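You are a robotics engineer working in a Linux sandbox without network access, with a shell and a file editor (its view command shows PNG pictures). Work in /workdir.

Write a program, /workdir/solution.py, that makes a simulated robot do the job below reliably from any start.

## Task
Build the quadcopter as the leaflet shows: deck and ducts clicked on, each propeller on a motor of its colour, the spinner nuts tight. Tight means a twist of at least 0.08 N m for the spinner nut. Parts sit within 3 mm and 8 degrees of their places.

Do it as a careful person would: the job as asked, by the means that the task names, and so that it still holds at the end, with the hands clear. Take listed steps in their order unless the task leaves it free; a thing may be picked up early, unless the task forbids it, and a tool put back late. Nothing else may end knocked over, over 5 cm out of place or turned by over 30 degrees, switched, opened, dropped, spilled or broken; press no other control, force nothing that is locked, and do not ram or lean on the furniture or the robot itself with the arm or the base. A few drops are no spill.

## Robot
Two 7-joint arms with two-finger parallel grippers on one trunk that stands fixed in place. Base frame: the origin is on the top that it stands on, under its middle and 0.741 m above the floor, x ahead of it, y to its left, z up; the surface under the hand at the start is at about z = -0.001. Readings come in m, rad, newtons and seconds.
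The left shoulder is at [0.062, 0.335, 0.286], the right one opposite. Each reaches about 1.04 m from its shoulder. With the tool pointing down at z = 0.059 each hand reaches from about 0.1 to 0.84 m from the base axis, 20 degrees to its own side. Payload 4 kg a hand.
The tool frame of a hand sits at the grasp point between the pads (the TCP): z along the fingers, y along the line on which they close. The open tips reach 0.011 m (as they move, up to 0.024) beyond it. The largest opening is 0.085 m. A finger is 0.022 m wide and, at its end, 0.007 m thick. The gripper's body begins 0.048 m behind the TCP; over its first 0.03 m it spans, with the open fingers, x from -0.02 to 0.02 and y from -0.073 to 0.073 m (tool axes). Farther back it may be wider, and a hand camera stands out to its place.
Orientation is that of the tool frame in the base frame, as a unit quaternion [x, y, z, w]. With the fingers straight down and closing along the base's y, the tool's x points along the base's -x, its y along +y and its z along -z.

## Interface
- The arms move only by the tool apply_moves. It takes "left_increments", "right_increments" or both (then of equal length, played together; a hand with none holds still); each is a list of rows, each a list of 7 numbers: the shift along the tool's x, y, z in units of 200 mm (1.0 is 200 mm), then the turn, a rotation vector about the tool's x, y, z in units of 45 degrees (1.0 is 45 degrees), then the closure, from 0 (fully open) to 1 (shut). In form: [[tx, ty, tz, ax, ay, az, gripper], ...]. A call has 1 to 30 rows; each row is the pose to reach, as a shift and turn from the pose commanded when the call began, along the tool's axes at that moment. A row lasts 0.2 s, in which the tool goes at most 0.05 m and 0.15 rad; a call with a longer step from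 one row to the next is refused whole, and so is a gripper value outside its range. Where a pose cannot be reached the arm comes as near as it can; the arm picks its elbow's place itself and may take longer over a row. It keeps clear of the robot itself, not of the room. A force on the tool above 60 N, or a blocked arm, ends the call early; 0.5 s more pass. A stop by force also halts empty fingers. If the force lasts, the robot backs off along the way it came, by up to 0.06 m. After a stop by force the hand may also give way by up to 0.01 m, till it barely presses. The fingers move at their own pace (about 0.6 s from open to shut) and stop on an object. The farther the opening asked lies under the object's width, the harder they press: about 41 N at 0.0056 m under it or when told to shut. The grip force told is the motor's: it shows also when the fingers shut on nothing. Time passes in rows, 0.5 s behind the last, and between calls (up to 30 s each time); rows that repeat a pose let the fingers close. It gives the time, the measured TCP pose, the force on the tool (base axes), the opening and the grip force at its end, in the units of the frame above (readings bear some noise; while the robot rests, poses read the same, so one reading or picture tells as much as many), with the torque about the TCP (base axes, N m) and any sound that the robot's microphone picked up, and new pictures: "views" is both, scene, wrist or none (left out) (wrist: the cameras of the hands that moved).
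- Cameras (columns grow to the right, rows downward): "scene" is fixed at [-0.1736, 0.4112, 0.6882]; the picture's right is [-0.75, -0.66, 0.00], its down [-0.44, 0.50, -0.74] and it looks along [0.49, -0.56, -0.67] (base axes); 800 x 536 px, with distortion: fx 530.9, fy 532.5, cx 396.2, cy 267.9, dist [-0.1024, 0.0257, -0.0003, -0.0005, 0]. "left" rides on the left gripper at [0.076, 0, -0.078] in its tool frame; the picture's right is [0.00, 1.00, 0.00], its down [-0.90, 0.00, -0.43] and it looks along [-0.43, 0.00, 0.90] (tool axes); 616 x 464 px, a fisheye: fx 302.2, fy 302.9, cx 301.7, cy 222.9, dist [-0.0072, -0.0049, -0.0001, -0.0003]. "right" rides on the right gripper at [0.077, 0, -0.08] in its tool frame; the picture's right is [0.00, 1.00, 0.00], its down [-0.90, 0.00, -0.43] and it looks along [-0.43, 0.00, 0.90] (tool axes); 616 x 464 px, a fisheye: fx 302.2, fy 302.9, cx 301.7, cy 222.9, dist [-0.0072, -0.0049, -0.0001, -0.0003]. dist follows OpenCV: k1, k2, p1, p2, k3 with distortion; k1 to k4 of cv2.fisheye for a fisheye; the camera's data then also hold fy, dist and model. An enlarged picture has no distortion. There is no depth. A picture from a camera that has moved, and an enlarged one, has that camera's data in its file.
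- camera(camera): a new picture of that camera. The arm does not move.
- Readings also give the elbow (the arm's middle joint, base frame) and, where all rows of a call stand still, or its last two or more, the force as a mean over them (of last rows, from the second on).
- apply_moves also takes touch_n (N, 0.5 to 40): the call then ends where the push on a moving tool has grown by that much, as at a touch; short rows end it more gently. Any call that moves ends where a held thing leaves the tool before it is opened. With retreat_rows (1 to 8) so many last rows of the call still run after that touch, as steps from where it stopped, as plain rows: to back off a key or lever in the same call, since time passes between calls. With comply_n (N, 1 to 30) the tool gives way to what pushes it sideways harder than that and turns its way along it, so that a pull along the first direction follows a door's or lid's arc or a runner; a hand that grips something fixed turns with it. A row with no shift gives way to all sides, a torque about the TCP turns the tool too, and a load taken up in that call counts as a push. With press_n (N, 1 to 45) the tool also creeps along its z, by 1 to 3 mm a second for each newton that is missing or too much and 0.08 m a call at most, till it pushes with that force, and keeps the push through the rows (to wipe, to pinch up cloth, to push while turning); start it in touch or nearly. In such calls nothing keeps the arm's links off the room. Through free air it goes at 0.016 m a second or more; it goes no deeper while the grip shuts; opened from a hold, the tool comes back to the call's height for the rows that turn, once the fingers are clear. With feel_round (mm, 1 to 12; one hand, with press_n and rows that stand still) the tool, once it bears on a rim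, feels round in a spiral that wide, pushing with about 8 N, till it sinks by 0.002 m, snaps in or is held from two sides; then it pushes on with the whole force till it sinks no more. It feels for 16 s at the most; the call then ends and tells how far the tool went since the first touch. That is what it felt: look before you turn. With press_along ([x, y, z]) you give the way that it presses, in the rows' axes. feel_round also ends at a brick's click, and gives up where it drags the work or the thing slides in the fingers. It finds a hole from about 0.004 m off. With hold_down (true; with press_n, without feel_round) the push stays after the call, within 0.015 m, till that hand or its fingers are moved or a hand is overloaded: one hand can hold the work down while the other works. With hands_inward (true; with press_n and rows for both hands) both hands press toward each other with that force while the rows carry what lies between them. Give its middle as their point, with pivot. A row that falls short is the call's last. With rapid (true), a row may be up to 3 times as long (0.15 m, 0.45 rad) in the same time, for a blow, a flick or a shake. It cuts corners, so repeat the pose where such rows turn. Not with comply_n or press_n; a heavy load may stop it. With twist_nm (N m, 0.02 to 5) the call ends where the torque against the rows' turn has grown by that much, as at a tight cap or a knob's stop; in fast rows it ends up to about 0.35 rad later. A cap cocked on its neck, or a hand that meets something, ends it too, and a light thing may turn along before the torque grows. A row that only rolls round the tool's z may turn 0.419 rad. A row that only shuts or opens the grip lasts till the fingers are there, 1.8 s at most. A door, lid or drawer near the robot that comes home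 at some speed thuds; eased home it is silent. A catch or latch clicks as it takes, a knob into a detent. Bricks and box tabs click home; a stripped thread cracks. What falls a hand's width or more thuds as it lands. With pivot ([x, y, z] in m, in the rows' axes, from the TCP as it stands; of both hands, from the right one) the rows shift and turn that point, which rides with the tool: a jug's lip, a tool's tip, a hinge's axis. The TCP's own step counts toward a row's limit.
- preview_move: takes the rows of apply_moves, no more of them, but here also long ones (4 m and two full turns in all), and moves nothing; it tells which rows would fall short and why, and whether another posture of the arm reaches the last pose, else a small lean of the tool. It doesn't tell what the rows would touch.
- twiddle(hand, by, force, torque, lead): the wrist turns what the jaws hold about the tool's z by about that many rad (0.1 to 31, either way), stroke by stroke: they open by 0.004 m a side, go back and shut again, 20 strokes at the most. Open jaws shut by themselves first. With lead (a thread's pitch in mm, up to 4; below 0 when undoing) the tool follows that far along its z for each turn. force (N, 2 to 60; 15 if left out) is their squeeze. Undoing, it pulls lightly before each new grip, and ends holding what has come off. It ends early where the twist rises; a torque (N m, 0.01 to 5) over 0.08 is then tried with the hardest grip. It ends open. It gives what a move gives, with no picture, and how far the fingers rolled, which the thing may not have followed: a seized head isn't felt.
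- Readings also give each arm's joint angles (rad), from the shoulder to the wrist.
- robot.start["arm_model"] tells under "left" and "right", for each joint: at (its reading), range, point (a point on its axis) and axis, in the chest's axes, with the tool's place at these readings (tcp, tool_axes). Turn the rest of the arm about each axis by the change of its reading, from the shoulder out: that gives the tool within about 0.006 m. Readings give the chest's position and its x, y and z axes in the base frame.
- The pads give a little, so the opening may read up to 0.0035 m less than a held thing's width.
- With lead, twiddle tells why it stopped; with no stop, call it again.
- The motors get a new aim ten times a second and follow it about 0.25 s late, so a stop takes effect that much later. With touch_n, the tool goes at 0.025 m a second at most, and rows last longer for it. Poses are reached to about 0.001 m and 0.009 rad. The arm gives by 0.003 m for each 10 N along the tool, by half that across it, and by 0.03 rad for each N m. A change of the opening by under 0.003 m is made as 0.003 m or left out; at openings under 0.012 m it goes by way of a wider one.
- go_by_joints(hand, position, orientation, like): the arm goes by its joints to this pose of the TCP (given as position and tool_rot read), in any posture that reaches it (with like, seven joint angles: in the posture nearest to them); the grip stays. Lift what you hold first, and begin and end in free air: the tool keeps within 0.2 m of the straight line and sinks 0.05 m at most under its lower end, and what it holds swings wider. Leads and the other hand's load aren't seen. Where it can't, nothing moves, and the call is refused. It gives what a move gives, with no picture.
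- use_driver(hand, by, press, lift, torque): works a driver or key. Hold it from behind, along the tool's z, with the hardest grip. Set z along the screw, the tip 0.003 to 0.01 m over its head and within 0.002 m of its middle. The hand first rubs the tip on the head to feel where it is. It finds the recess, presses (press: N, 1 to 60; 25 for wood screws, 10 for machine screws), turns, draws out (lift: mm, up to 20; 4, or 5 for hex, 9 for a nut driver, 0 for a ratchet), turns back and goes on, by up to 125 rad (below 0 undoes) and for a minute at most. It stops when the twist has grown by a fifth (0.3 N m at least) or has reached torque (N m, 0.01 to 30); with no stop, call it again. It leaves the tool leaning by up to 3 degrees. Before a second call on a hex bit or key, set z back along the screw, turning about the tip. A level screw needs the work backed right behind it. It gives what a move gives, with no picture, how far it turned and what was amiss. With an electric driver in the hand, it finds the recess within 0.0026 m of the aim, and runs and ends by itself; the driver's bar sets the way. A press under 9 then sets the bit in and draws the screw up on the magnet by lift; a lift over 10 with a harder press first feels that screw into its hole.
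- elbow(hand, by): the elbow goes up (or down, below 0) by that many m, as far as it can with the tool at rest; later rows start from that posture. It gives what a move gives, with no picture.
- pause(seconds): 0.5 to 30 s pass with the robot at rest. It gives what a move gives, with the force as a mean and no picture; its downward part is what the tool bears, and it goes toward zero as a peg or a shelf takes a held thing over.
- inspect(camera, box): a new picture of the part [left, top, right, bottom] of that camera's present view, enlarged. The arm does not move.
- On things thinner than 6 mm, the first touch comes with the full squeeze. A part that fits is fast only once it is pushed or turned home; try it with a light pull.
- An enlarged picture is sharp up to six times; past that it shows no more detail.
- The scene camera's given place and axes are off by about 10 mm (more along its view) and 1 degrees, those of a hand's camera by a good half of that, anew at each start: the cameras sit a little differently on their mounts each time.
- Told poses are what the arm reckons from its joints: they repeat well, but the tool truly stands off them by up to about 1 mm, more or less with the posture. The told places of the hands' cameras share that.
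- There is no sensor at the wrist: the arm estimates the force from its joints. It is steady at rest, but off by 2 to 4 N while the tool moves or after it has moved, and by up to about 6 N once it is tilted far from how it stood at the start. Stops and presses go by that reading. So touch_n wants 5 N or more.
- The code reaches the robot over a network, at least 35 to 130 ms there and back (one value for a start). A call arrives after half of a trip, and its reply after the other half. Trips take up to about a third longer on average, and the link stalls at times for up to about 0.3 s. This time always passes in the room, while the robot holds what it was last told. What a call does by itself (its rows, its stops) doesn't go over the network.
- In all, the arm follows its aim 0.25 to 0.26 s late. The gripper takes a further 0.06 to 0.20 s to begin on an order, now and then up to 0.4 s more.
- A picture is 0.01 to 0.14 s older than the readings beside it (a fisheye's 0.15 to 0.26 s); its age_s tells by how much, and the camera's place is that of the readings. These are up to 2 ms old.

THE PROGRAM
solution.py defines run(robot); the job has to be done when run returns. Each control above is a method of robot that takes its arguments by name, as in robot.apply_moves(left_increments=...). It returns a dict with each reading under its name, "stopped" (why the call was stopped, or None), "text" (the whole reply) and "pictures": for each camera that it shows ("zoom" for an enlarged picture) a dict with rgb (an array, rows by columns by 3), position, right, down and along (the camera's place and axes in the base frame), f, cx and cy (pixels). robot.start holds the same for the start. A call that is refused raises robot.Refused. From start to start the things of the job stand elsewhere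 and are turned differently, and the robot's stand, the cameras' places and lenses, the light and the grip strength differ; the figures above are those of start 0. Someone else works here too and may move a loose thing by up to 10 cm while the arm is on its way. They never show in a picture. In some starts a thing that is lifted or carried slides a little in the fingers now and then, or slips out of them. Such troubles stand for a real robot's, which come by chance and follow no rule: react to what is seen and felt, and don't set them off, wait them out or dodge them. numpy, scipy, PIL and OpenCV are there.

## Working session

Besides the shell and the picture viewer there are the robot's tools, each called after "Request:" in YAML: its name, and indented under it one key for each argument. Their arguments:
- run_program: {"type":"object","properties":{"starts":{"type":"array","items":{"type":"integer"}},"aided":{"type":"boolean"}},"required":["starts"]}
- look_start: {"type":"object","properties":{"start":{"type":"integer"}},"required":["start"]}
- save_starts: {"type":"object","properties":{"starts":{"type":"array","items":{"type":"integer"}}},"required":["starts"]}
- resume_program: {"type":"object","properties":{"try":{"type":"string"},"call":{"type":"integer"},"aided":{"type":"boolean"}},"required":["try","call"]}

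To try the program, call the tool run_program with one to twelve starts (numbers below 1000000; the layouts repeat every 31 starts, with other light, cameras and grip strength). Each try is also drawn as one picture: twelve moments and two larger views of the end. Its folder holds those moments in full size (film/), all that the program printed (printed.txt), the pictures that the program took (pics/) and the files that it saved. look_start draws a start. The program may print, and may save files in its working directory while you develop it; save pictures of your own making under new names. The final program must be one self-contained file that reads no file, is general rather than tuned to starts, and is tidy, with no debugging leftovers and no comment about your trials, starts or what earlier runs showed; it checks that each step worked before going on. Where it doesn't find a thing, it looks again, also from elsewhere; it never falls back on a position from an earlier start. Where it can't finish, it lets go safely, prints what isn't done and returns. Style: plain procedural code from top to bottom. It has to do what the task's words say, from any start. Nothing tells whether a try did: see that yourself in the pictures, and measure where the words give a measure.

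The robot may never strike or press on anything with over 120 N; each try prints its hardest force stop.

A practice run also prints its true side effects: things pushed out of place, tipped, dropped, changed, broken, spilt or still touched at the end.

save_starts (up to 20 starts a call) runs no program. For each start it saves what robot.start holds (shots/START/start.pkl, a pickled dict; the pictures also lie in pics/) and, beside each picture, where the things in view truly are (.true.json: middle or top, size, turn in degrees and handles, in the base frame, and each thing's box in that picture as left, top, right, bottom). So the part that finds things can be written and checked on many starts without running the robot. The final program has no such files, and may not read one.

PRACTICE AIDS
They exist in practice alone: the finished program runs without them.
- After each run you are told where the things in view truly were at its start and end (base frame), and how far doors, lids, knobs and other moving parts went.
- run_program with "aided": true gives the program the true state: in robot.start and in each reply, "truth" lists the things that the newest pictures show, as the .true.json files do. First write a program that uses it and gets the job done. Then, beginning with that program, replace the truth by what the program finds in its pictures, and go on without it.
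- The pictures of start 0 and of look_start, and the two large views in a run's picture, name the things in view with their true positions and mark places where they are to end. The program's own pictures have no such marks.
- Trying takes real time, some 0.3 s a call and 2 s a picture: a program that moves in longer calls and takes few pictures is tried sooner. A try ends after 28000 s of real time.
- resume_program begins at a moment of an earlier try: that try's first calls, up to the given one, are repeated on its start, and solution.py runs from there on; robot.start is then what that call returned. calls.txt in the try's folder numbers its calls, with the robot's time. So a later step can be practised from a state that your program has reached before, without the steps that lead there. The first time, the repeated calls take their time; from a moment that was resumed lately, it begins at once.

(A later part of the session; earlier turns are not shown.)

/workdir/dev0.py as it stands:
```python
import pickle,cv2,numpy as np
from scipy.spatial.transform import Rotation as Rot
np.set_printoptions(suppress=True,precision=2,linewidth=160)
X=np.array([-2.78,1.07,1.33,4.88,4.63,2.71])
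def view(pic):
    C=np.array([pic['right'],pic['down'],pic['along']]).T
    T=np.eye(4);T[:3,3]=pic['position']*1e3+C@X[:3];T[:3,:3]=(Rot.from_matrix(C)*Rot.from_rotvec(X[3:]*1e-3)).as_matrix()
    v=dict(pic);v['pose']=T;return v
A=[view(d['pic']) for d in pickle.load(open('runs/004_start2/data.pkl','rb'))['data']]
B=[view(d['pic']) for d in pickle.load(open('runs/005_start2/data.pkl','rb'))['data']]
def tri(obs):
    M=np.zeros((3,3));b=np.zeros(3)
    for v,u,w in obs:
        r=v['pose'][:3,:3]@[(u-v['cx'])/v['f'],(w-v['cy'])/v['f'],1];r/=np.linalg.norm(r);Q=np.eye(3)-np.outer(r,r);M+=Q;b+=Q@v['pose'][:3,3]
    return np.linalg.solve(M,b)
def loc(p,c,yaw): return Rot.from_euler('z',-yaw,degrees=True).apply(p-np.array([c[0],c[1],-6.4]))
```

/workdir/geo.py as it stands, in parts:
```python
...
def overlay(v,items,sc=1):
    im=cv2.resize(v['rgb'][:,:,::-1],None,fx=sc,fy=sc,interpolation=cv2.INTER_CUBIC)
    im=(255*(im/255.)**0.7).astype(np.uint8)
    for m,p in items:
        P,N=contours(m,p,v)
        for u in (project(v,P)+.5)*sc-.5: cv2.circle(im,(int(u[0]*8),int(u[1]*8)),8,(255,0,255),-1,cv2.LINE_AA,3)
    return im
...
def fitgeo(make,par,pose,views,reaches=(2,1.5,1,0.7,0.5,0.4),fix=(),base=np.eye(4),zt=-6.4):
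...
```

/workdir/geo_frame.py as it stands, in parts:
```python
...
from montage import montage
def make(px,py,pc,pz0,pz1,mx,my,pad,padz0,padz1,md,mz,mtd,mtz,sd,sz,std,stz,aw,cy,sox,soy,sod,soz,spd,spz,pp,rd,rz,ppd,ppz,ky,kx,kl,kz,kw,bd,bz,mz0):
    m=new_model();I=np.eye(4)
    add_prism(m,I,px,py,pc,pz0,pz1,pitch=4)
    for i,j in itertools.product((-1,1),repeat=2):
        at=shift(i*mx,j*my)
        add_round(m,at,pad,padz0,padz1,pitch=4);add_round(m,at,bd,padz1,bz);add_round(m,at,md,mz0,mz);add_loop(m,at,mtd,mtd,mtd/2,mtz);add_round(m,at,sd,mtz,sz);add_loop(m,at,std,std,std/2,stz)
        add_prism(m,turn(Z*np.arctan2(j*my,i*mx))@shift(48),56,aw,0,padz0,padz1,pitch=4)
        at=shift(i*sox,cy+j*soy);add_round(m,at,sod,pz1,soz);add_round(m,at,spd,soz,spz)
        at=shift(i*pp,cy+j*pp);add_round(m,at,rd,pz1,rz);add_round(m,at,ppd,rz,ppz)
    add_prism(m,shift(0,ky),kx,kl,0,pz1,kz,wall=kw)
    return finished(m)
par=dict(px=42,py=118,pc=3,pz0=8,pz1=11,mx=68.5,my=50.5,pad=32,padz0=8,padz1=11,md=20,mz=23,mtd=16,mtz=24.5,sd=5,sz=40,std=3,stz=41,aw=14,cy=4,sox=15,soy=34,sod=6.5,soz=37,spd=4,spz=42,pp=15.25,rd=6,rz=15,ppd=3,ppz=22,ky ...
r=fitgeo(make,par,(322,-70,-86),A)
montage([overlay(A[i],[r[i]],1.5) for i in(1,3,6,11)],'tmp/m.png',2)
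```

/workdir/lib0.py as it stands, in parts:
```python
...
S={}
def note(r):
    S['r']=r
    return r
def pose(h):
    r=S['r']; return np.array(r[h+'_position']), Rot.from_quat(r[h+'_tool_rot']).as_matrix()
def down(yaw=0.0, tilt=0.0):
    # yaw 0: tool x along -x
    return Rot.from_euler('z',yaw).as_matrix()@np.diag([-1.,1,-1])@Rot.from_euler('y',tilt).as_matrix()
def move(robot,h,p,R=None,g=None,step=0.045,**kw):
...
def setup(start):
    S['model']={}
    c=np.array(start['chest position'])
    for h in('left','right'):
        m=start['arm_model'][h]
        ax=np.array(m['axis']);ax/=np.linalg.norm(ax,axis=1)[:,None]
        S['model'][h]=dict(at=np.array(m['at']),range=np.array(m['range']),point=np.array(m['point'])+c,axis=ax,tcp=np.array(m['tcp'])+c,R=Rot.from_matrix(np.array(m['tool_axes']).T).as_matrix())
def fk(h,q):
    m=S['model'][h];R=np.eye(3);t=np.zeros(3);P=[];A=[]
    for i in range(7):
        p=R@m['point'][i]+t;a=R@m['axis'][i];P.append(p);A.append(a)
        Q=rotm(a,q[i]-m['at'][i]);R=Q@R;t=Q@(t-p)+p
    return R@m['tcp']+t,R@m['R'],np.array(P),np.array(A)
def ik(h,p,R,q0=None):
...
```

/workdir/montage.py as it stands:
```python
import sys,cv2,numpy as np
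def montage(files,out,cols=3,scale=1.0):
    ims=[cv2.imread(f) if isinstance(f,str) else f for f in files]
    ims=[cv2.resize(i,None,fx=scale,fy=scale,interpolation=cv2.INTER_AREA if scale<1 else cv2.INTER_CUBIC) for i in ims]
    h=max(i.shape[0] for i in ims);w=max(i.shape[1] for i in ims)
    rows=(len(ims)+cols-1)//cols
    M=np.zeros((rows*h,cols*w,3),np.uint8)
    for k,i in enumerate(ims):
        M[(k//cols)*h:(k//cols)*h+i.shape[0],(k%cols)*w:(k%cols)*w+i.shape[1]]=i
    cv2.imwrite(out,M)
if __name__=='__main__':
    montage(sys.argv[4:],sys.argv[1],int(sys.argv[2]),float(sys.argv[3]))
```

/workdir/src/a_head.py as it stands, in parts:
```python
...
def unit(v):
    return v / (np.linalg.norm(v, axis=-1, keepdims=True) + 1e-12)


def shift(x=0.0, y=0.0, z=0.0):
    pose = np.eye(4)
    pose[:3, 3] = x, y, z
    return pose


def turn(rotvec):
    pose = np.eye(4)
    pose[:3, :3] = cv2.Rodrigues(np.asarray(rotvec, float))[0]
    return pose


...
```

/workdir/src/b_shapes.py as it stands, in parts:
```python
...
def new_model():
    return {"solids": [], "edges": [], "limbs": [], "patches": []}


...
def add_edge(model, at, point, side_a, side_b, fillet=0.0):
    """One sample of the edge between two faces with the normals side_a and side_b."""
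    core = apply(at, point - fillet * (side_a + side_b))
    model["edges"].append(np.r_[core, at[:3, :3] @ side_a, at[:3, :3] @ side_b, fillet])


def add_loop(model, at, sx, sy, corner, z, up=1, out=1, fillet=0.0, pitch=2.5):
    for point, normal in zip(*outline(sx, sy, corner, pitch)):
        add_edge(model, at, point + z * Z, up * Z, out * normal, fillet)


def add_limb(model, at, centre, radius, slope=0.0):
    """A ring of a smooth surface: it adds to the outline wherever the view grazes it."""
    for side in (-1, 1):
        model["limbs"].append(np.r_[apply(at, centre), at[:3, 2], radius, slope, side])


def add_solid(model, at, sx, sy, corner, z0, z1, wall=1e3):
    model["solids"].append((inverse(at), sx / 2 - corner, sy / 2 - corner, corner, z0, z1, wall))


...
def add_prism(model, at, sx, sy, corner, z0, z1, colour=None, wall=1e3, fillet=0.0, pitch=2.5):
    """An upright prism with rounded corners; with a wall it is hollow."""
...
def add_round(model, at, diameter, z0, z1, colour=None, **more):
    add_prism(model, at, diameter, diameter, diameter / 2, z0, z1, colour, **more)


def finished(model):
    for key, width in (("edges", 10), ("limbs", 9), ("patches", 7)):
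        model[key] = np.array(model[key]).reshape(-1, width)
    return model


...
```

View /workdir/tmp/m.png

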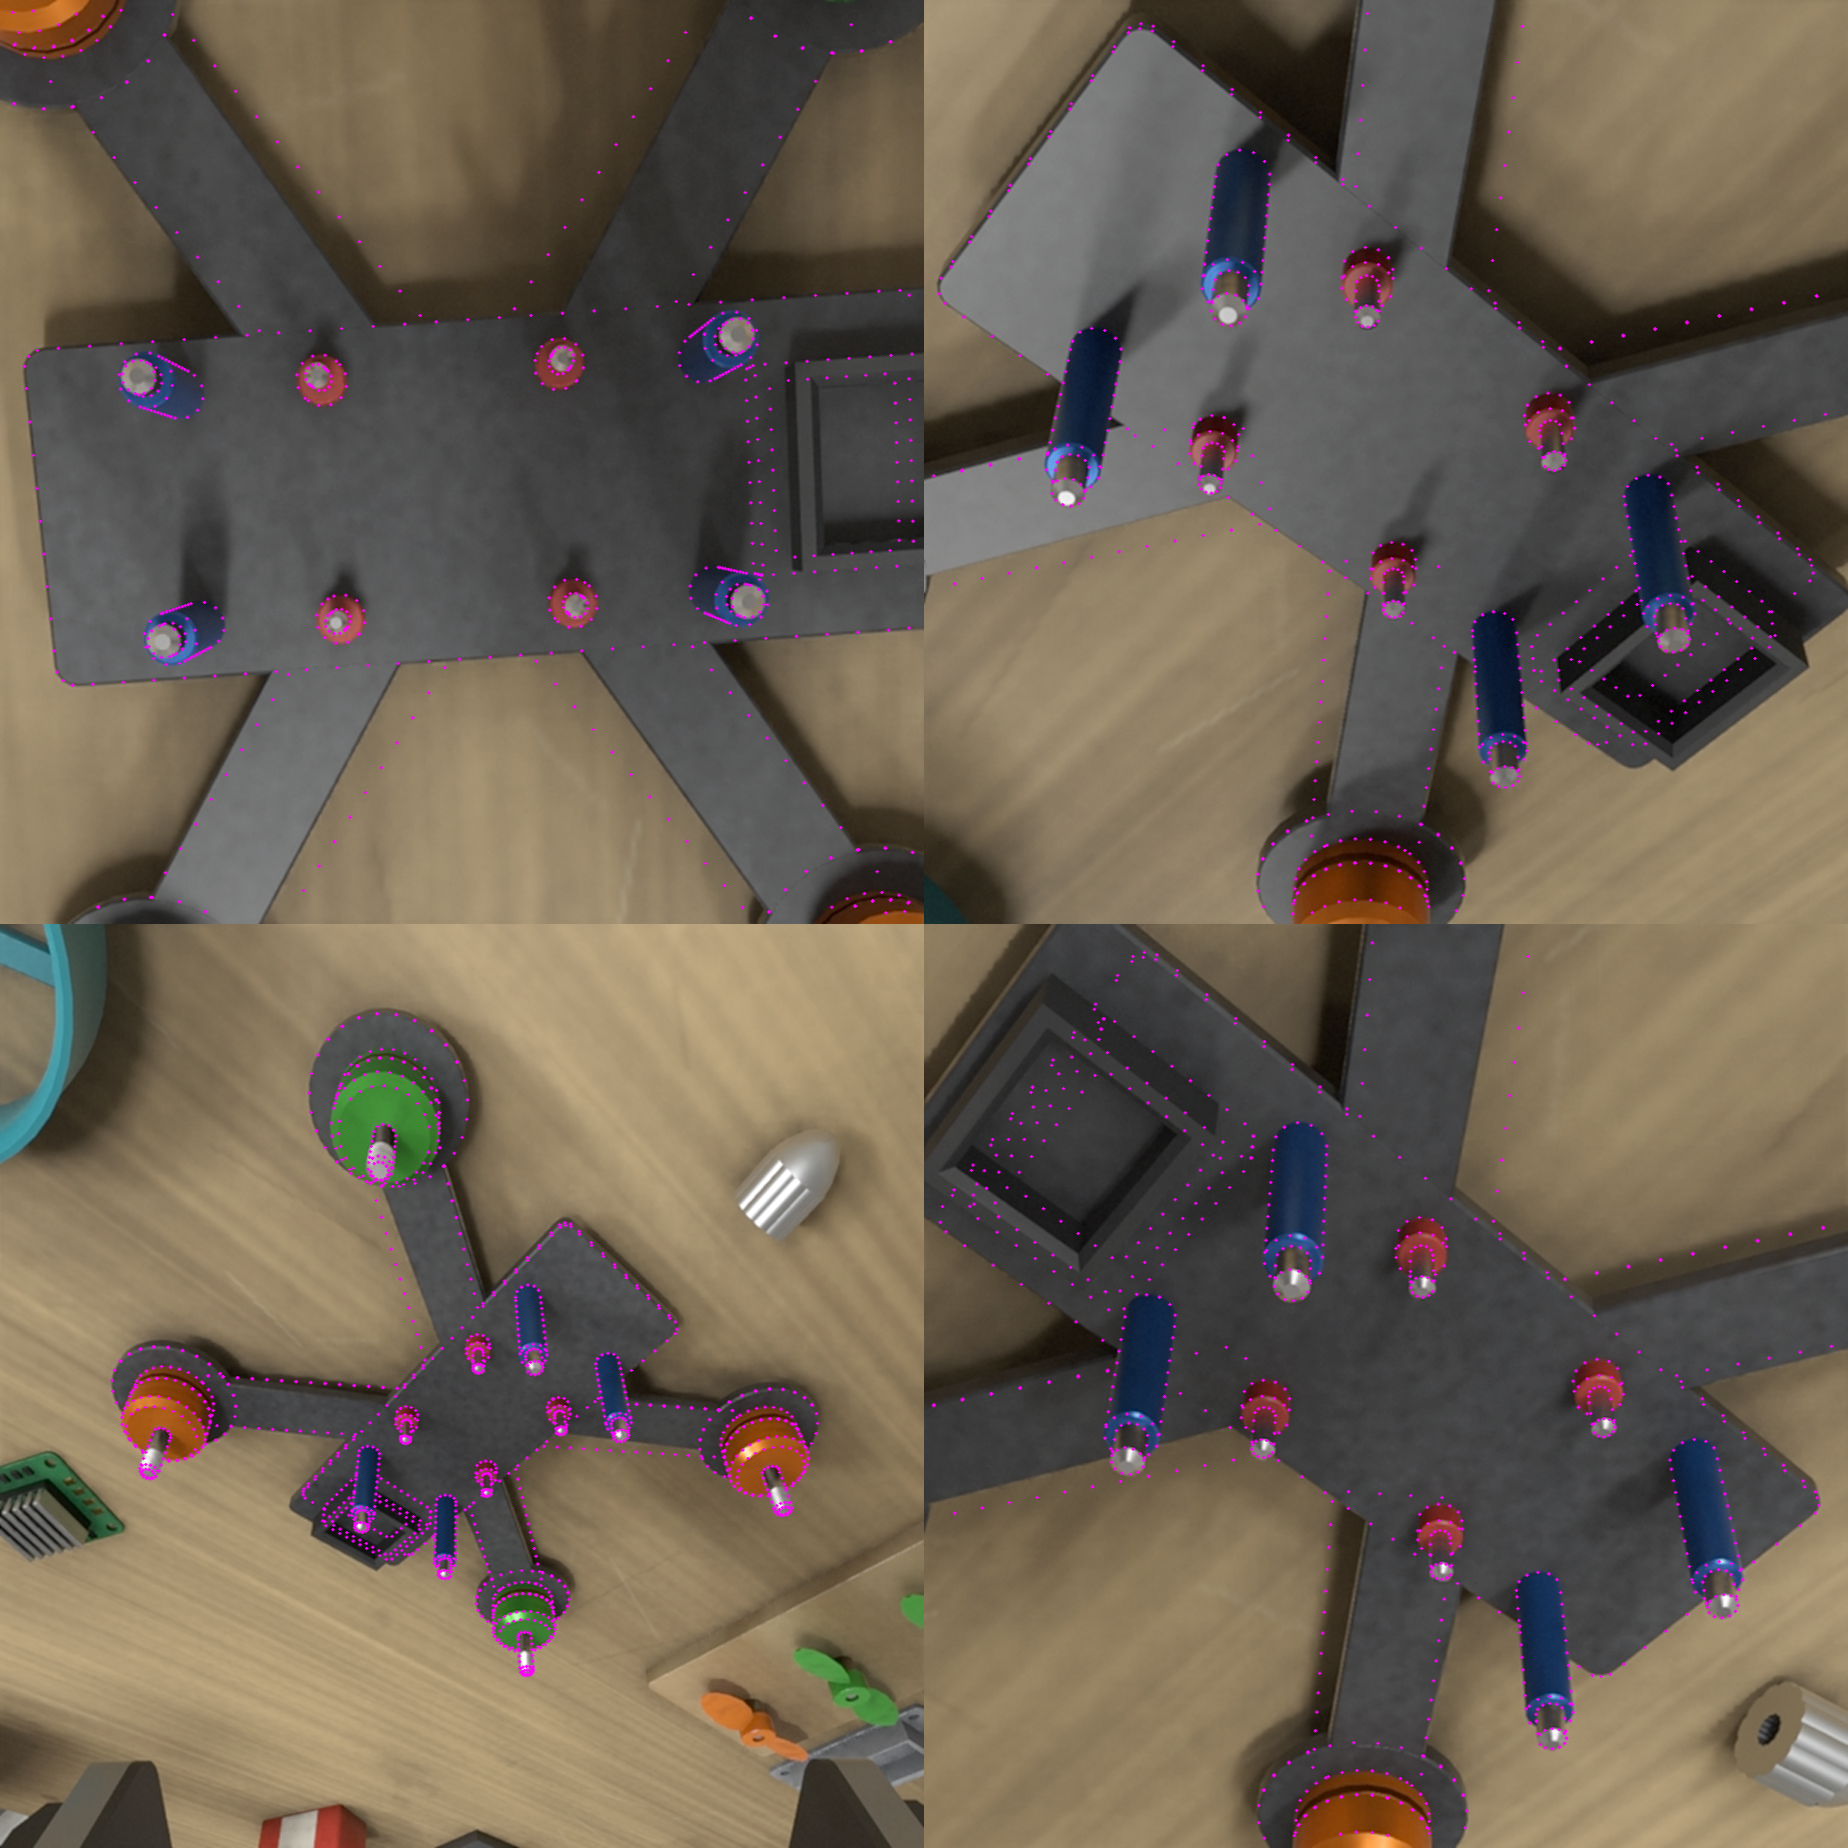

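```bash
cd /workdir; python3 - <<'E'
s=open('geo_frame.py').read()
s=s.replace("bd,bz,mz0):","bd,bz,mz0,pcy,aa,kix,kiy,kiz):").replace("add_prism(m,I,px","add_prism(m,shift(0,pcy),px")
s=s.replace("turn(Z*np.arctan2(j*my,i*mx))@shift(48),56","at@turn(Z*np.arctan2(j*aa,i*50))@shift(-35),50")
s=s.replace("add_prism(m,shift(0,ky),kx,kl,0,pz1,kz,wall=kw)","add_solid(m,shift(0,ky),kx,kl,0,pz1,kiz,wall=2);add_loop(m,shift(0,ky),kx,kl,0,kz);add_loop(m,shift(0,ky),kx,kl,0,pz1,-1);add_loop(m,shift(0,ky),kix,kiy,0,kiz,1,-1);add_loop(m,shift(0,ky),kix,kiy,0,pz1,-1,-1)")
s=s.replace("py=118","py=122,pcy=-3,aa=32,kix=20,kiy=16.5,kiz=20").replace("ky=-46","ky=-51.5").replace("kz=20","kz=21.5").replace("pz0=8,pz1=11","pz0=9,pz1=12").replace("padz0=8,padz1=11","padz0=9,padz1=12").replace("md=20,mz=23,mtd=16,mtz=24.5","md=22,mz=25,mtd=18.5,mtz=27").replace("sz=40,std=3,stz=41","sz=42,std=3,stz=43").replace("pad=32","pad=34").replace("px=42","px=44")
s=s.replace("montage([overlay(A[i],[r[i]],1.5) for i in(1,3,6,11)],'tmp/m.png',2)","montage([overlay(A[3],[r[3]],2)[600:1232,500:1232],overlay(A[6],[r[6]],4)[150:782,650:1382],overlay(A[7],[r[7]],2)[600:1232,0:732],overlay(A[2],[r[2]],4)[150:782,1000:1732]],'tmp/m.png',2)")
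open('geo_frame.py','w').write(s)
E
python3 geo_frame.py
cat > geo_parts.py <<'E'
from geo import *
from montage import montage
I=np.eye(4);out=[]
def go(make,par,pose,idx,show,**k):
    r=fitgeo(make,par,pose,[B[i] for i in idx],**k)
    for i in show: out.append(overlay(B[i],[r[idx.index(i)]])[::-1,::-1])
def board(s,c,t,hp,hd,hx,hy,hz,fp,fw,fz,fl):
    m=new_model();add_prism(m,I,s,s,c,0,t);add_prism(m,I,hx,hy,0.3,t,hz)
    for i,j in itertools.product((-1,1),repeat=2): add_loop(m,shift(i*hp,j*hp),hd,hd,hd/2,t,1,-1)
    for k in range(6): add_prism(m,shift((k-2.5)*fp),fw,fl,0.3,hz,fz,pitch=4)
    return finished(m)
go(board,dict(s=38,c=3,t=2,hp=15.25,hd=3.8,hx=20,hy=20,hz=6,fp=3.6,fw=1.6,fz=14,fl=20),(189,0,155),[1,3,5,7,9,11],[1,7],reaches=(1.5,1,.7,.5,.4,.3))
def camera(sx,sy,h,f,cy,ld,lz,ly):
    m=new_model();add_prism(m,shift(0,cy),sx,sy,f,0,h,fillet=f);add_round(m,shift(0,cy,lz)@turn(X*PI/2),ld,7,ly)
    return finished(m)
go(camera,dict(sx=19,sy=16,h=28,f=1.2,cy=5.5,ld=13,lz=19,ly=18),(510,-112,6),[13,15,17,19,21,23],[13,23],fix=['cy'])
def nutm(r,h,dr,dh,z):
    m=new_model();at=shift(0,0,z)@turn(Y*PI/2)@shift(0,0,-10.5);add_round(m,at,2*r,0,h,pitch=1.5)
    for a in np.radians([8,18,28,38,48,58,68,78]): add_limb(m,at,[0,0,h+dh*np.sin(a)],dr*np.cos(a),np.tan(a)*dr/dh)
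    add_solid(m,at,13,13,6.5,h,h+4)
    return finished(m)
go(nutm,dict(r=8,h=11,dr=7.7,dh=10,z=8),(421,-76,12),[25,27,29,31,33,35],[25,35])
def duct(d,h,w,hd,hw,hz0,hz,sw,sz0,sz1,z0,d0,di0):
    m=new_model();add_solid(m,I,d-1,d-1,d/2-.5,z0,h,wall=1.2);add_round(m,I,hd,hz0,hz,wall=hw)
    add_loop(m,I,d,d,d/2,h);add_loop(m,I,d-2*w,d-2*w,d/2-w,h,1,-1);add_loop(m,I,d0,d0,d0/2,z0,-1);add_loop(m,I,di0,di0,di0/2,z0,-1,-1)
    for k in range(4): add_prism(m,turn(Z*k*PI/2)@shift(27.5),28,sw,0,sz0,sz1)
    return finished(m)
go(duct,dict(d=87,h=27,w=2.4,hd=29,hw=3.2,hz0=0,hz=6,sw=5,sz0=0,sz1=3,z0=0,d0=86,di0=82),(324,95,112),[37,39,41,43],[37,39])
def prop(d,z0,z1,f,hd,bc,ba,bb,bp,bz):
    m=new_model();add_round(m,I,d,z0,z1,fillet=f,pitch=1.5);add_loop(m,I,hd,hd,hd/2,z1,1,-1)
    for k in range(2):
        at=turn(Z*k*PI)@shift(bc,0,bz)@turn(X*bp*DEG*5)
        for a in np.radians(np.arange(-130,131,10)): add_edge(m,at,np.array([ba*np.cos(a),bb*np.sin(a),0]),Z,unit(np.array([bb*np.cos(a),ba*np.sin(a),0])))
    return finished(m)
pp=dict(d=14,z0=16,z1=25,f=0.6,hd=5.4,bc=21.5,ba=16.5,bb=6.6,bp=3,bz=20.5)
go(prop,pp,(380,-263,-88),[45,47,49,51,53,55],[55])
go(prop,{**pp,'bp':-3},(422,-262,-88),[45,47,49,51,53,55],[55])
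def deck(sx,sy,c,t,hx,hy,hd,ox,oy,oz,ix,iy,iz):
    m=new_model();add_prism(m,I,sx,sy,c,0,t)
    for i,j in itertools.product((-1,1),repeat=2): add_loop(m,shift(i*hx,j*hy),hd,hd,hd/2,t,1,-1)
    add_solid(m,I,ox,oy,0,t,iz,wall=2.3);add_solid(m,I,ox,oy,0,t,oz,wall=.5);add_loop(m,I,ox,oy,0,oz);add_loop(m,I,ox,oy,0,t,-1);add_loop(m,I,ix,iy,0,iz,1,-1);add_loop(m,I,ix,iy,0,t,-1,-1)
    return finished(m)
go(deck,dict(sx=42,sy=80,c=3,t=3,hx=15,hy=34,hd=4.8,ox=36.5,oy=58.4,oz=14,ix=31,iy=53,iz=12),(308,-354,-85),[57,59,61],[57])
def bat(sx,sy,h,f,ly):
    m=new_model();add_prism(m,I,sx,sy,f,0,h,fillet=f)
    for j in(-1,1):
        for x in np.arange(-12,13,3): add_edge(m,I,np.array([x,j*ly,h]),Z,j*Y)
    return finished(m)
go(bat,dict(sx=30,sy=52,h=28,f=2,ly=11.5),(58,-211,-111),[65,67],[65],fix=['h'])
montage(out,'tmp/m2.png',4,0.8)
E
python3 geo_parts.py
```

```text
{'px': 43.62, 'py': 123.68, 'pcy': -4.04, 'aa': 31.79, 'kix': 19.93, 'kiy': 16.93, 'kiz': 18.53, 'pc': 2.88, 'pz0': 10.54, 'pz1': 11.88, 'mx': 68.12, 'my': 50.08, 'pad': 33.69, 'padz0': 11.24, 'padz1': 11.41, 'md': 21.81, 'mz': 24.76, 'mtd': 18.5, 'mtz': 27.13, 'sd': 4.59, 'sz': 41.8, 'std': 3.32, 'stz': 42.93, 'aw': 14.55, 'cy': 3.98, 'sox': 15.02, 'soy': 34.08, 'sod': 6.24, 'soz': 37.83, 'spd': 3.73, 'spz': 42.7, 'pp': 15.31, 'rd': 6.17, 'rz': 15.56, 'ppd': 2.78, 'ppz': 22.69, 'ky': -52.12, 'kx': 26.18, 'kl': 23.11, 'kz': 19.67, 'kw': 1.5, 'bd': 21.47, 'bz': 16.64, 'mz0': 16.86} [322.26 -70.17 -86.17] rms 0.122 offs [ 0. -0.  0.] [0.13 0.09 0.1 ]
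{'s': 38.02, 'c': 3.24, 't': 1.88, 'hp': 15.29, 'hd': 3.83, 'hx': 21.53, 'hy': 22.03, 'hz': 6.7, 'fp': 4.0, 'fw': 1.39, 'fz': 14.21, 'fl': 22.17} [189.7    0.21 154.61] rms 0.078 offs [0.   0.   0.06] [0.16 0.2  0.04]
{'sx': 18.81, 'sy': 15.93, 'h': 27.99, 'f': 0.94, 'cy': 5.5, 'ld': 13.28, 'lz': 19.0, 'ly': 18.95} [ 510.24 -112.94    5.49] rms 0.079 offs [-0.   -0.   -0.02] [0.07 0.08 0.04]
{'r': 8.19, 'h': 11.99, 'dr': 7.53, 'dh': 9.45, 'z': 8.18} [420.88 -76.12  12.22] rms 0.074 offs [0. 0. 0.] [0.11 0.07 0.02]
{'d': 88.06, 'h': 26.92, 'w': 1.34, 'hd': 29.99, 'hw': 3.65, 'hz0': 0.91, 'hz': 6.64, 'sw': 5.99, 'sz0': 0.23, 'sz1': 3.43, 'z0': -0.01, 'd0': 86.12, 'di0': 79.9} [324.26  94.56 111.85] rms 0.073 offs [ 0. -0.  0.] [0.11 0.18 0.1 ]
{'d': 13.95, 'z0': 16.18, 'z1': 24.44, 'f': 0.02, 'hd': 5.1, 'bc': 21.27, 'ba': 17.04, 'bb': 6.72, 'bp': -3.32, 'bz': 20.31} [ 380.58 -263.8   -88.01] rms 0.093 offs [-0. -0. -0.] [0.11 0.05 0.06]
{'d': 13.9, 'z0': 16.15, 'z1': 24.41, 'f': -0.02, 'hd': 5.11, 'bc': 21.28, 'ba': 17.04, 'bb': 6.76, 'bp': 3.37, 'bz': 20.17} [ 422.59 -262.35  -88.06] rms 0.095 offs [ 0. -0. -0.] [0.07 0.05 0.06]
{'sx': 42.19, 'sy': 80.17, 'c': 3.33, 't': 2.48, 'hx': 15.04, 'hy': 34.03, 'hd': 4.59, 'ox': 37.2, 'oy': 59.2, 'oz': 13.74, 'ix': 31.07, 'iy': 53.1, 'iz': 12.46} [ 307.51 -354.53  -85.02] rms 0.07 offs [ 0.   -0.    0.04] [0.09 0.05 0.13]
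{'sx': 30.13, 'sy': 51.97, 'h': 28.0, 'f': 1.75, 'ly': 11.71} [  57.96 -211.6  -111.24] rms 0.093 offs [0.   0.   0.01] [0.   0.03 0.05]
```

View /workdir/tmp/m.png

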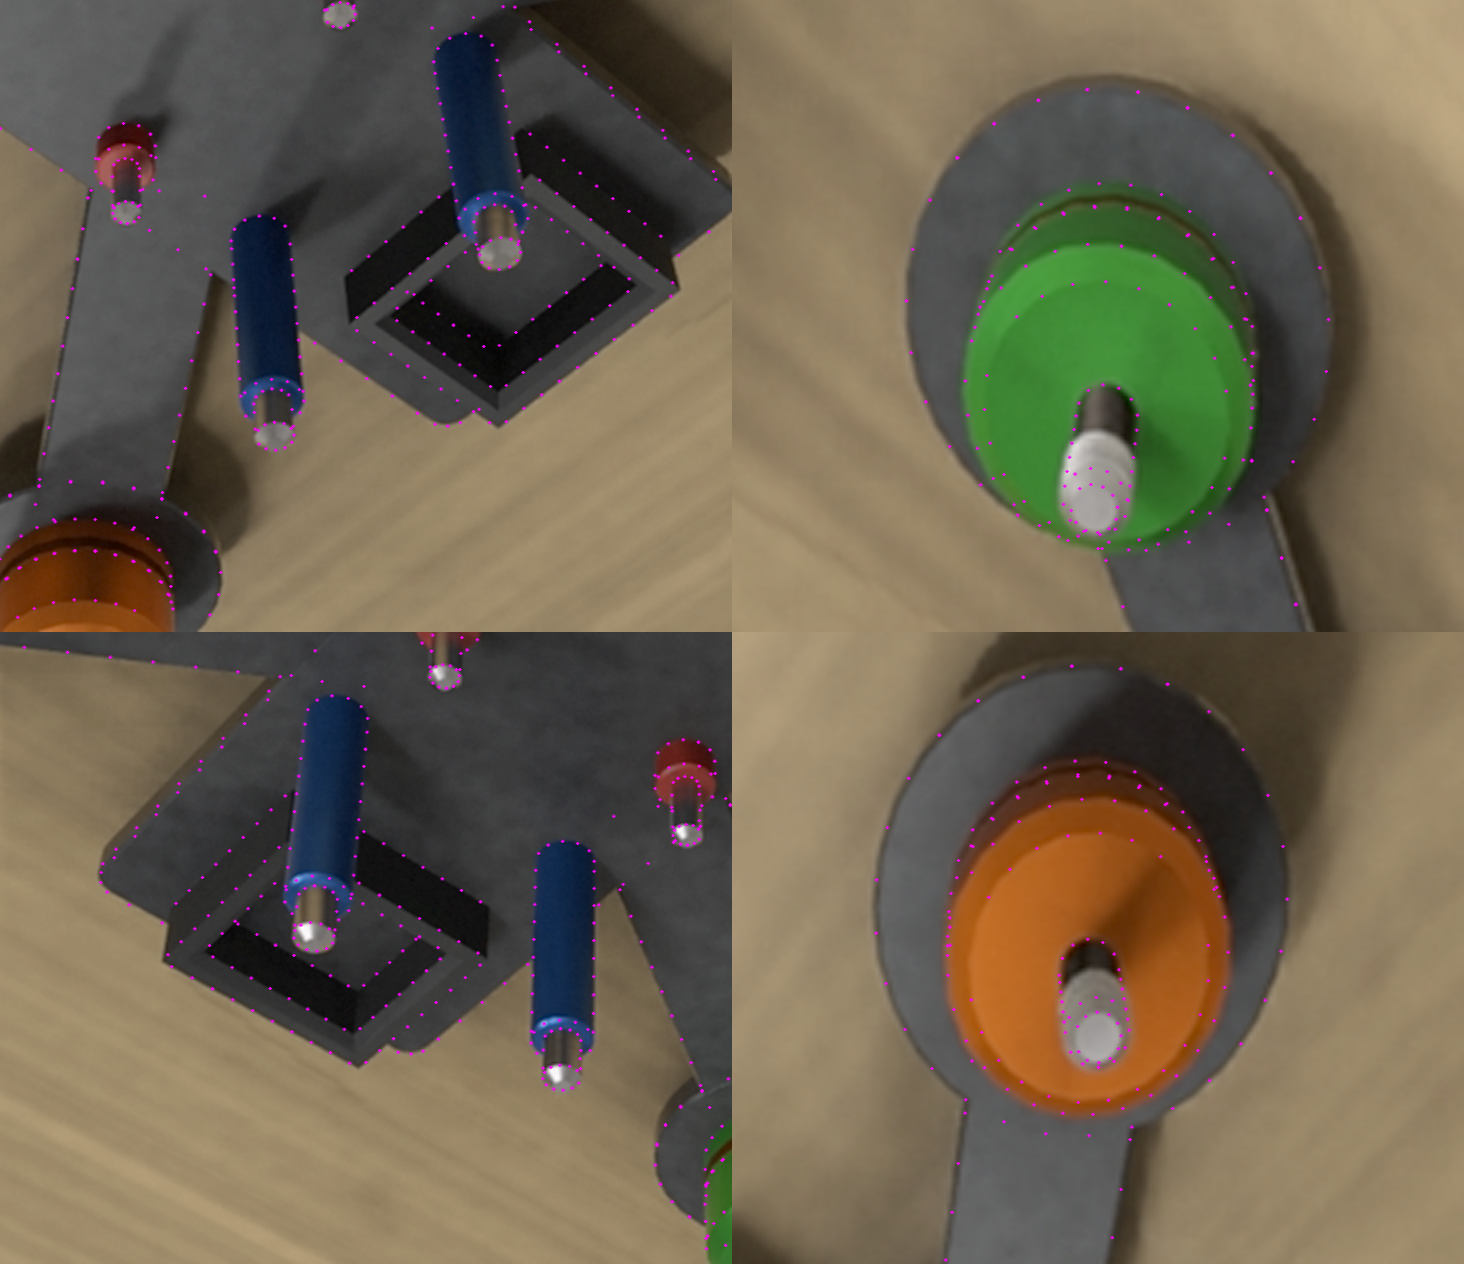

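View /workdir/tmp/m2.png

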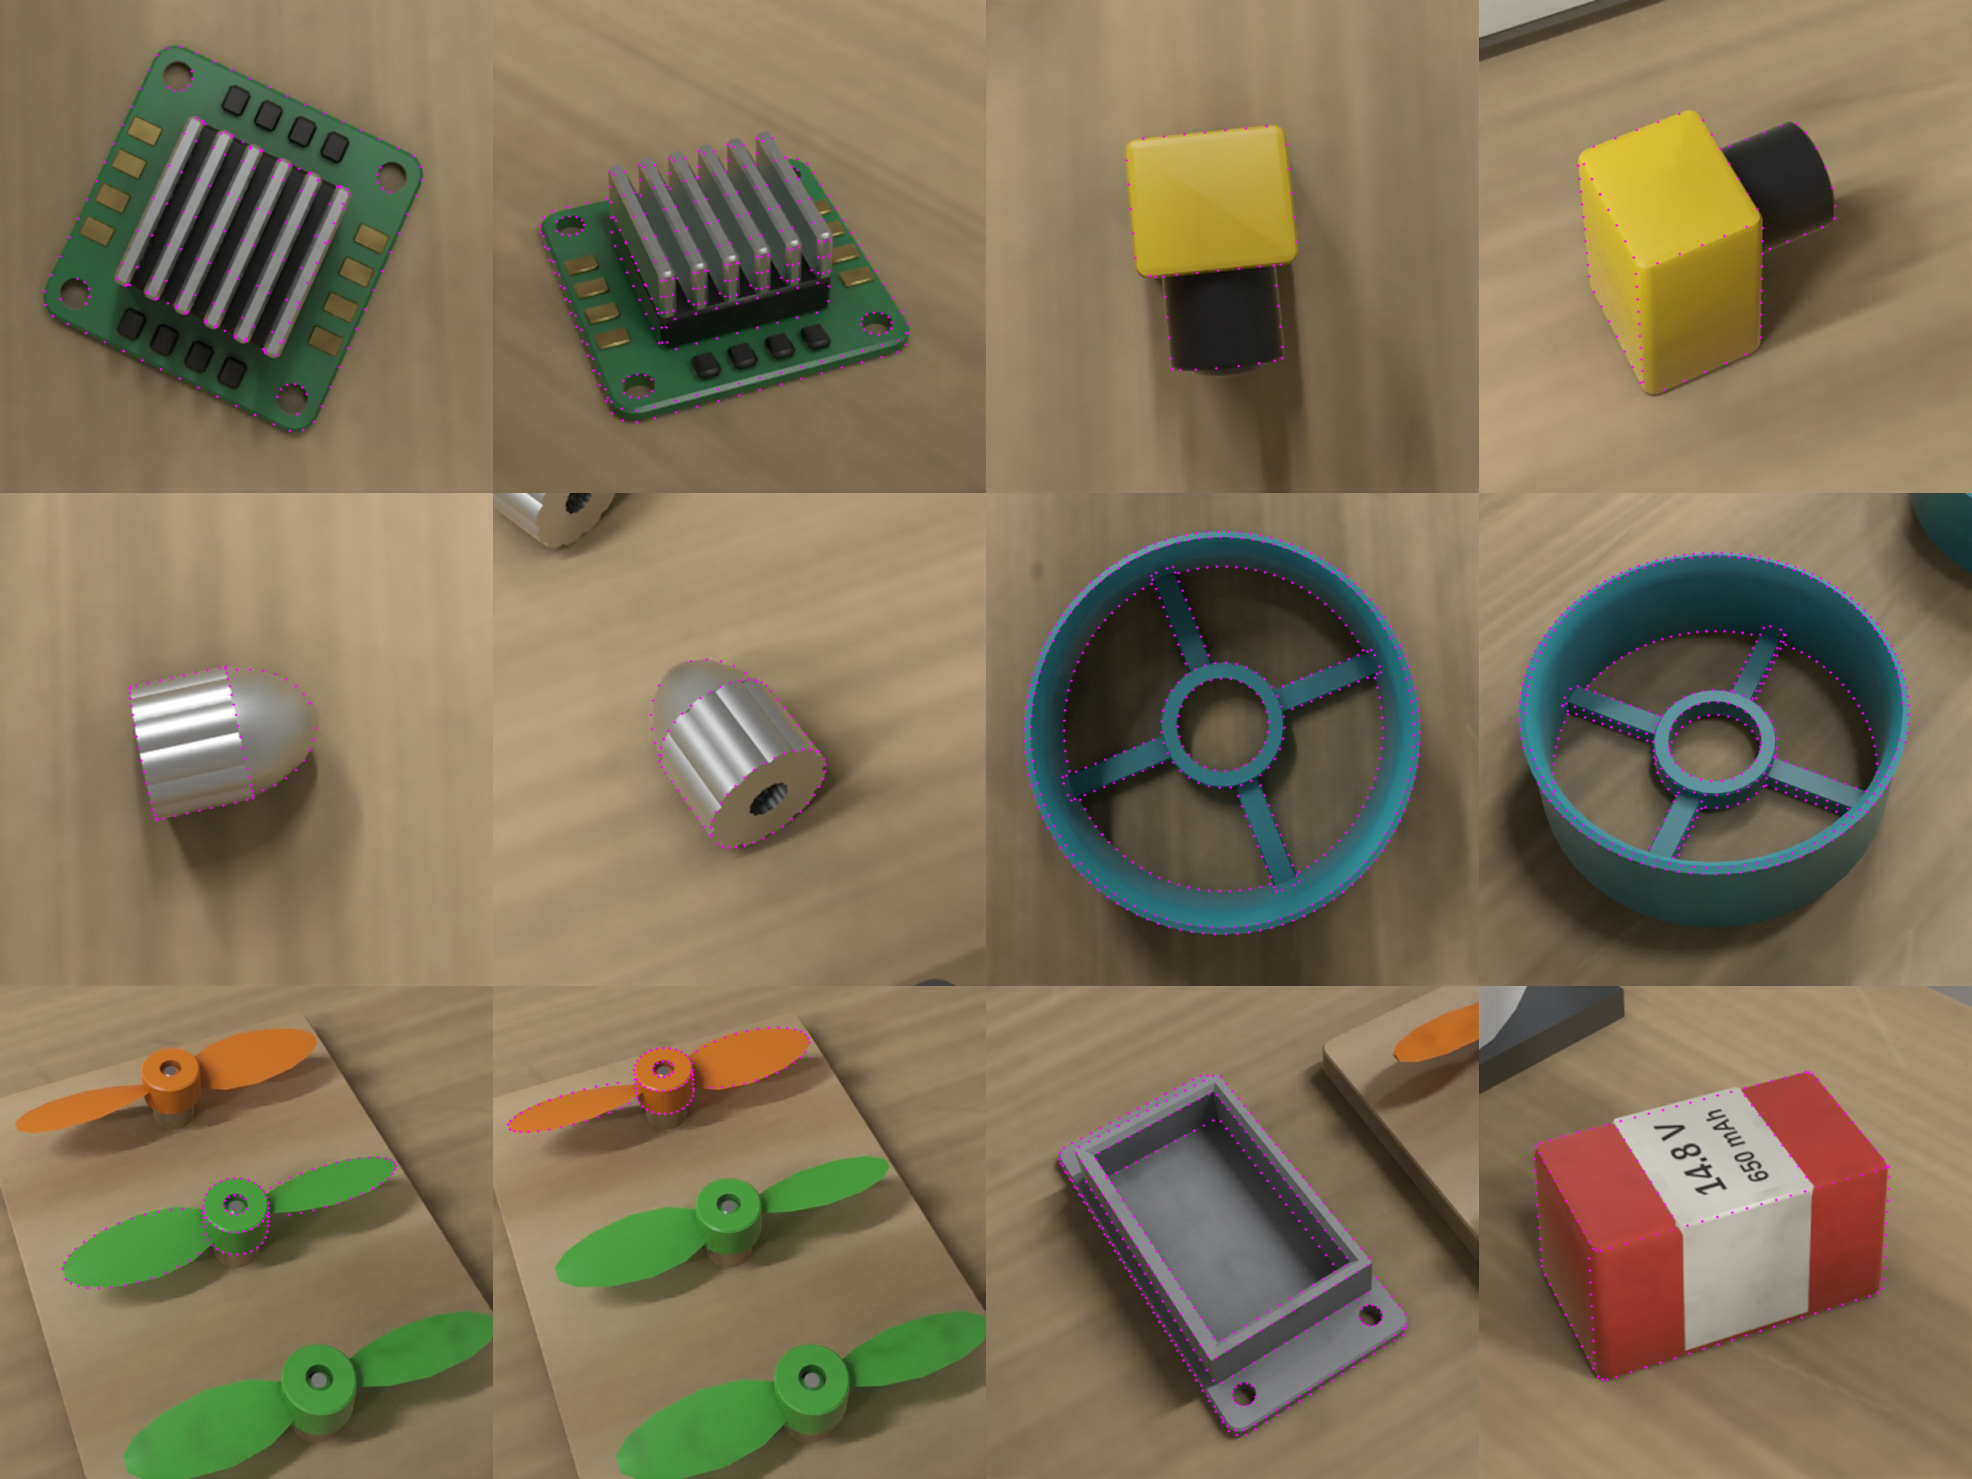

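```bash
cd /workdir
python3 - <<'E'
import json,numpy as np,pickle
for s in range(12):
    seen={}
    for c in ['scene','left','right']:
        for t in json.load(open(f'/workdir/shots/{s}/pics/000_{c}.true.json'))['things']:
            seen[(t['name'],tuple(t['centre']))]=t
    d=pickle.load(open(f'/workdir/shots/{s}/start.pkl','rb'))
    o=[]
    for (n,c),t in seen.items():
        r=np.hypot(c[0]-.06,c[1]+.33);l=np.hypot(c[0]-.06,c[1]-.33)
        if n in('leaflet','quadcopter frame') or not(.26<r<.7 or .26<l<.7) or np.hypot(*c[:2])<.17 or 'ropeller' not in n and n not in('spinner nut','flight board','small camera','flight battery','battery deck') or t['tilt'] not in(0,90) or (n=='spinner nut' and t['tilt']!=90): o.append(f"{n[-7:]} {c[0]},{c[1]} {t['yaw']:.0f}")
    print(s,d['left_position'],d['right_position'],d['chest position'][2],d['pictures']['left']['f'],d['pictures']['left']['rgb'].shape[:2],d['arm_model']['right']['point'][0],'|'.join(o))
E
cat lib0.py > solution.py; cat >> solution.py <<'E'
import time
def jmove(robot,h,p,R):
    q0=np.array(S['r'][h+'_joint angles']);q1=ik(h,np.array(p),R)
    if q1 is None: print('no ik',p);return
    path=[fk(h,q0+(q1-q0)*t)[:2] for t in np.linspace(0,1,200)]
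    keep=[];last=pose(h)
    for a in path:
        if np.linalg.norm(a[0]-last[0])>0.04 or Rot.from_matrix(a[1].T@last[1]).magnitude()>0.11: keep.append(a);last=a
    keep.append((np.array(p),R));t0=S['r']['time_s']
    for i in range(0,len(keep),20):
        p0,R0=pose(h)
        rows=[list(R0.T@(a-p0)/0.2)+list(Rot.from_matrix(R0.T@b).as_rotvec()/(np.pi/4))+[0] for a,b in keep[i:i+20]]
        r=note(robot.apply_moves(**{h+'_increments':rows}))
        if r['stopped']:print(r['stopped'])
    r=note(robot.pause(seconds=0.6))
    print(h,np.round(q1,2),np.round(r[h+'_joint angles'],2),'elbow off',np.round(1000*(r[h+'_elbow']-fk(h,q1)[2][3])),len(keep),round(r['time_s']-t0,1),np.round(1000*(pose(h)[0]-p),1))
def run(robot):
    np.set_printoptions(suppress=True)
    note(robot.start);setup(robot.start);S['start']=robot.start
    data=[]
    def shot(h,name,boxes=()):
        r=robot.camera(camera=h)
        data.append(dict(h=h,name=name,pic=r['pictures'][h],truth=r['truth'],r={k:v for k,v in S['r'].items() if k not in('pictures','truth')}))
        for b in boxes:
            r=robot.inspect(camera=h,box=b)
            data.append(dict(h=h,name=name+'z',pic=r['pictures']['zoom'],truth=r['truth'],r=data[-1]['r']))
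    for h in('left','right'):
        p=pose(h)[0];p[2]=0.34;move(robot,h,p)
    rad=np.radians
    tiles=[[50,0,330,280],[280,0,560,280]]
    jmove(robot,'left',[0.35,0.35,0.34],down(rad(90)))
    move(robot,'right',[0.38,-0.25,0.34],down(rad(15)))
    for p,y,t in [([.38,-.15,.3],90,10),([.33,-.15,.3],180,25),([.33,-.15,.3],180,-10),([.38,-.2,.3],270,-15)]:
        jmove(robot,'right',p,down(rad(y),rad(t)));shot('right','survey',tiles)
    jmove(robot,'right',[0.35,-0.3,0.34],down(rad(180)))
    for p,y,t in [([.38,.1,.3],90,0),([.33,.1,.3],180,25),([.33,.1,.3],180,-10)]:
        jmove(robot,'left',p,down(rad(y),rad(t)));shot('left','survey',tiles)
    for g in(0.25,0.5,0.65,0.8,1.0,0.7,0):
        r=move(robot,'left',pose('left')[0],g=g);print(g,r['left_opening'],r['left_grasp_force'],r['time_s']);shot('left','fingers',[[120,100,484,464]])
    jmove(robot,'right',[0.35,-0.2,0.2],down(rad(180)))
    jmove(robot,'left',[0.37,0.12,0.3],down(rad(270),rad(-80)));shot('left','side',[[160,0,440,280]])
    jmove(robot,'right',[0.35,-0.2,0.2],down(rad(270)));shot('left','side',[[160,0,440,280]])
    move(robot,'right',pose('right')[0],g=0.72);shot('left','side',[[160,0,440,280]])
    pickle.dump(dict(data=data,start={k:v for k,v in robot.start.items()}),open('data.pkl','wb'))
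E
```

```text
0 [0.543, 0.0169, 0.3017] [0.4591, -0.3497, 0.2458] 0.2856 302.2 (464, 616) [0.06, -0.33, -0.1283] r frame 0.28,-0.137 176|ry deck 0.199,-0.378 -95|ner nut 0.303,-0.331 11
1 [0.3757, -0.0174, 0.2422] [0.4277, -0.4732, 0.2871] 0.2858 302.2 (464, 616) [0.06, -0.33, -0.1283] r frame 0.309,-0.173 -101|t board 0.22,-0.451 -37| camera 0.173,-0.362 23|opeller 0.259,-0.359 -100|opeller 0.3,-0.366 -100|er duct 0.148,-0.006 52
2 [0.3645, 0.0933, 0.3376] [0.4317, -0.3306, 0.2745] 0.2857 302.2 (464, 616) [0.06, -0.33, -0.1283] r frame 0.322,-0.07 -86|ry deck 0.308,-0.354 -85
3 [0.4515, 0.0852, 0.2794] [0.3827, -0.2549, 0.3013] 0.2859 302.2 (464, 616) [0.06, -0.33, -0.1283] r frame 0.38,-0.046 -69|ry deck 0.319,-0.342 -125
4 [0.375, -0.035, 0.2791] [0.3914, -0.5593, 0.3445] 0.286 302.2 (464, 616) [0.06, -0.33, -0.1283] r frame 0.424,-0.365 -86| camera 0.131,-0.477 94|ner nut 0.286,-0.375 130
5 [0.3741, -0.038, 0.2628] [0.4043, -0.5516, 0.3455] 0.2857 302.2 (464, 616) [0.06, -0.33, -0.1283] r frame 0.323,-0.305 -97|opeller 0.235,-0.454 -103|opeller 0.275,-0.463 -103|ry deck 0.064,-0.477 -27|ner nut 0.073,-0.405 -5
6 [0.5367, -0.0867, 0.264] [0.3879, -0.4898, 0.313] 0.2856 302.2 (464, 616) [0.06, -0.33, -0.1283] r frame 0.229,-0.189 40|battery 0.178,-0.479 42
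7 [0.3719, -0.0559, 0.2769] [0.0622, -0.676, 0.2739] 0.2859 302.2 (464, 616) [0.06, -0.33, -0.1283] r frame 0.271,-0.513 -97|t board 0.157,-0.437 44|ry deck 0.096,-0.518 45
8 [0.5068, 0.1963, 0.2492] [0.4326, -0.1558, 0.2554] 0.2857 302.2 (464, 616) [0.06, -0.33, -0.1283] r frame 0.388,0.01 -75|ry deck 0.168,-0.012 -102
9 [0.3728, -0.049, 0.3349] [0.3673, -0.521, 0.3463] 0.2856 302.2 (464, 616) [0.06, -0.33, -0.1283] r frame 0.36,-0.213 8|ry deck 0.125,-0.462 44|ner nut 0.284,-0.374 -140
10 [0.4499, 0.0944, 0.3063] [0.4639, -0.2843, 0.3427] 0.2858 302.2 (464, 616) [0.06, -0.33, -0.1283] r frame 0.36,-0.112 -78|ry deck 0.192,-0.395 -78|er duct 0.138,-0.006 73
11 [0.5408, -0.0533, 0.2914] [0.3251, -0.4771, 0.3205] 0.2858 302.2 (464, 616) [0.06, -0.33, -0.1283] r frame 0.369,-0.318 -133|t board 0.145,-0.402 -14|ry deck 0.127,-0.489 115|ner nut 0.215,-0.406 -160
```

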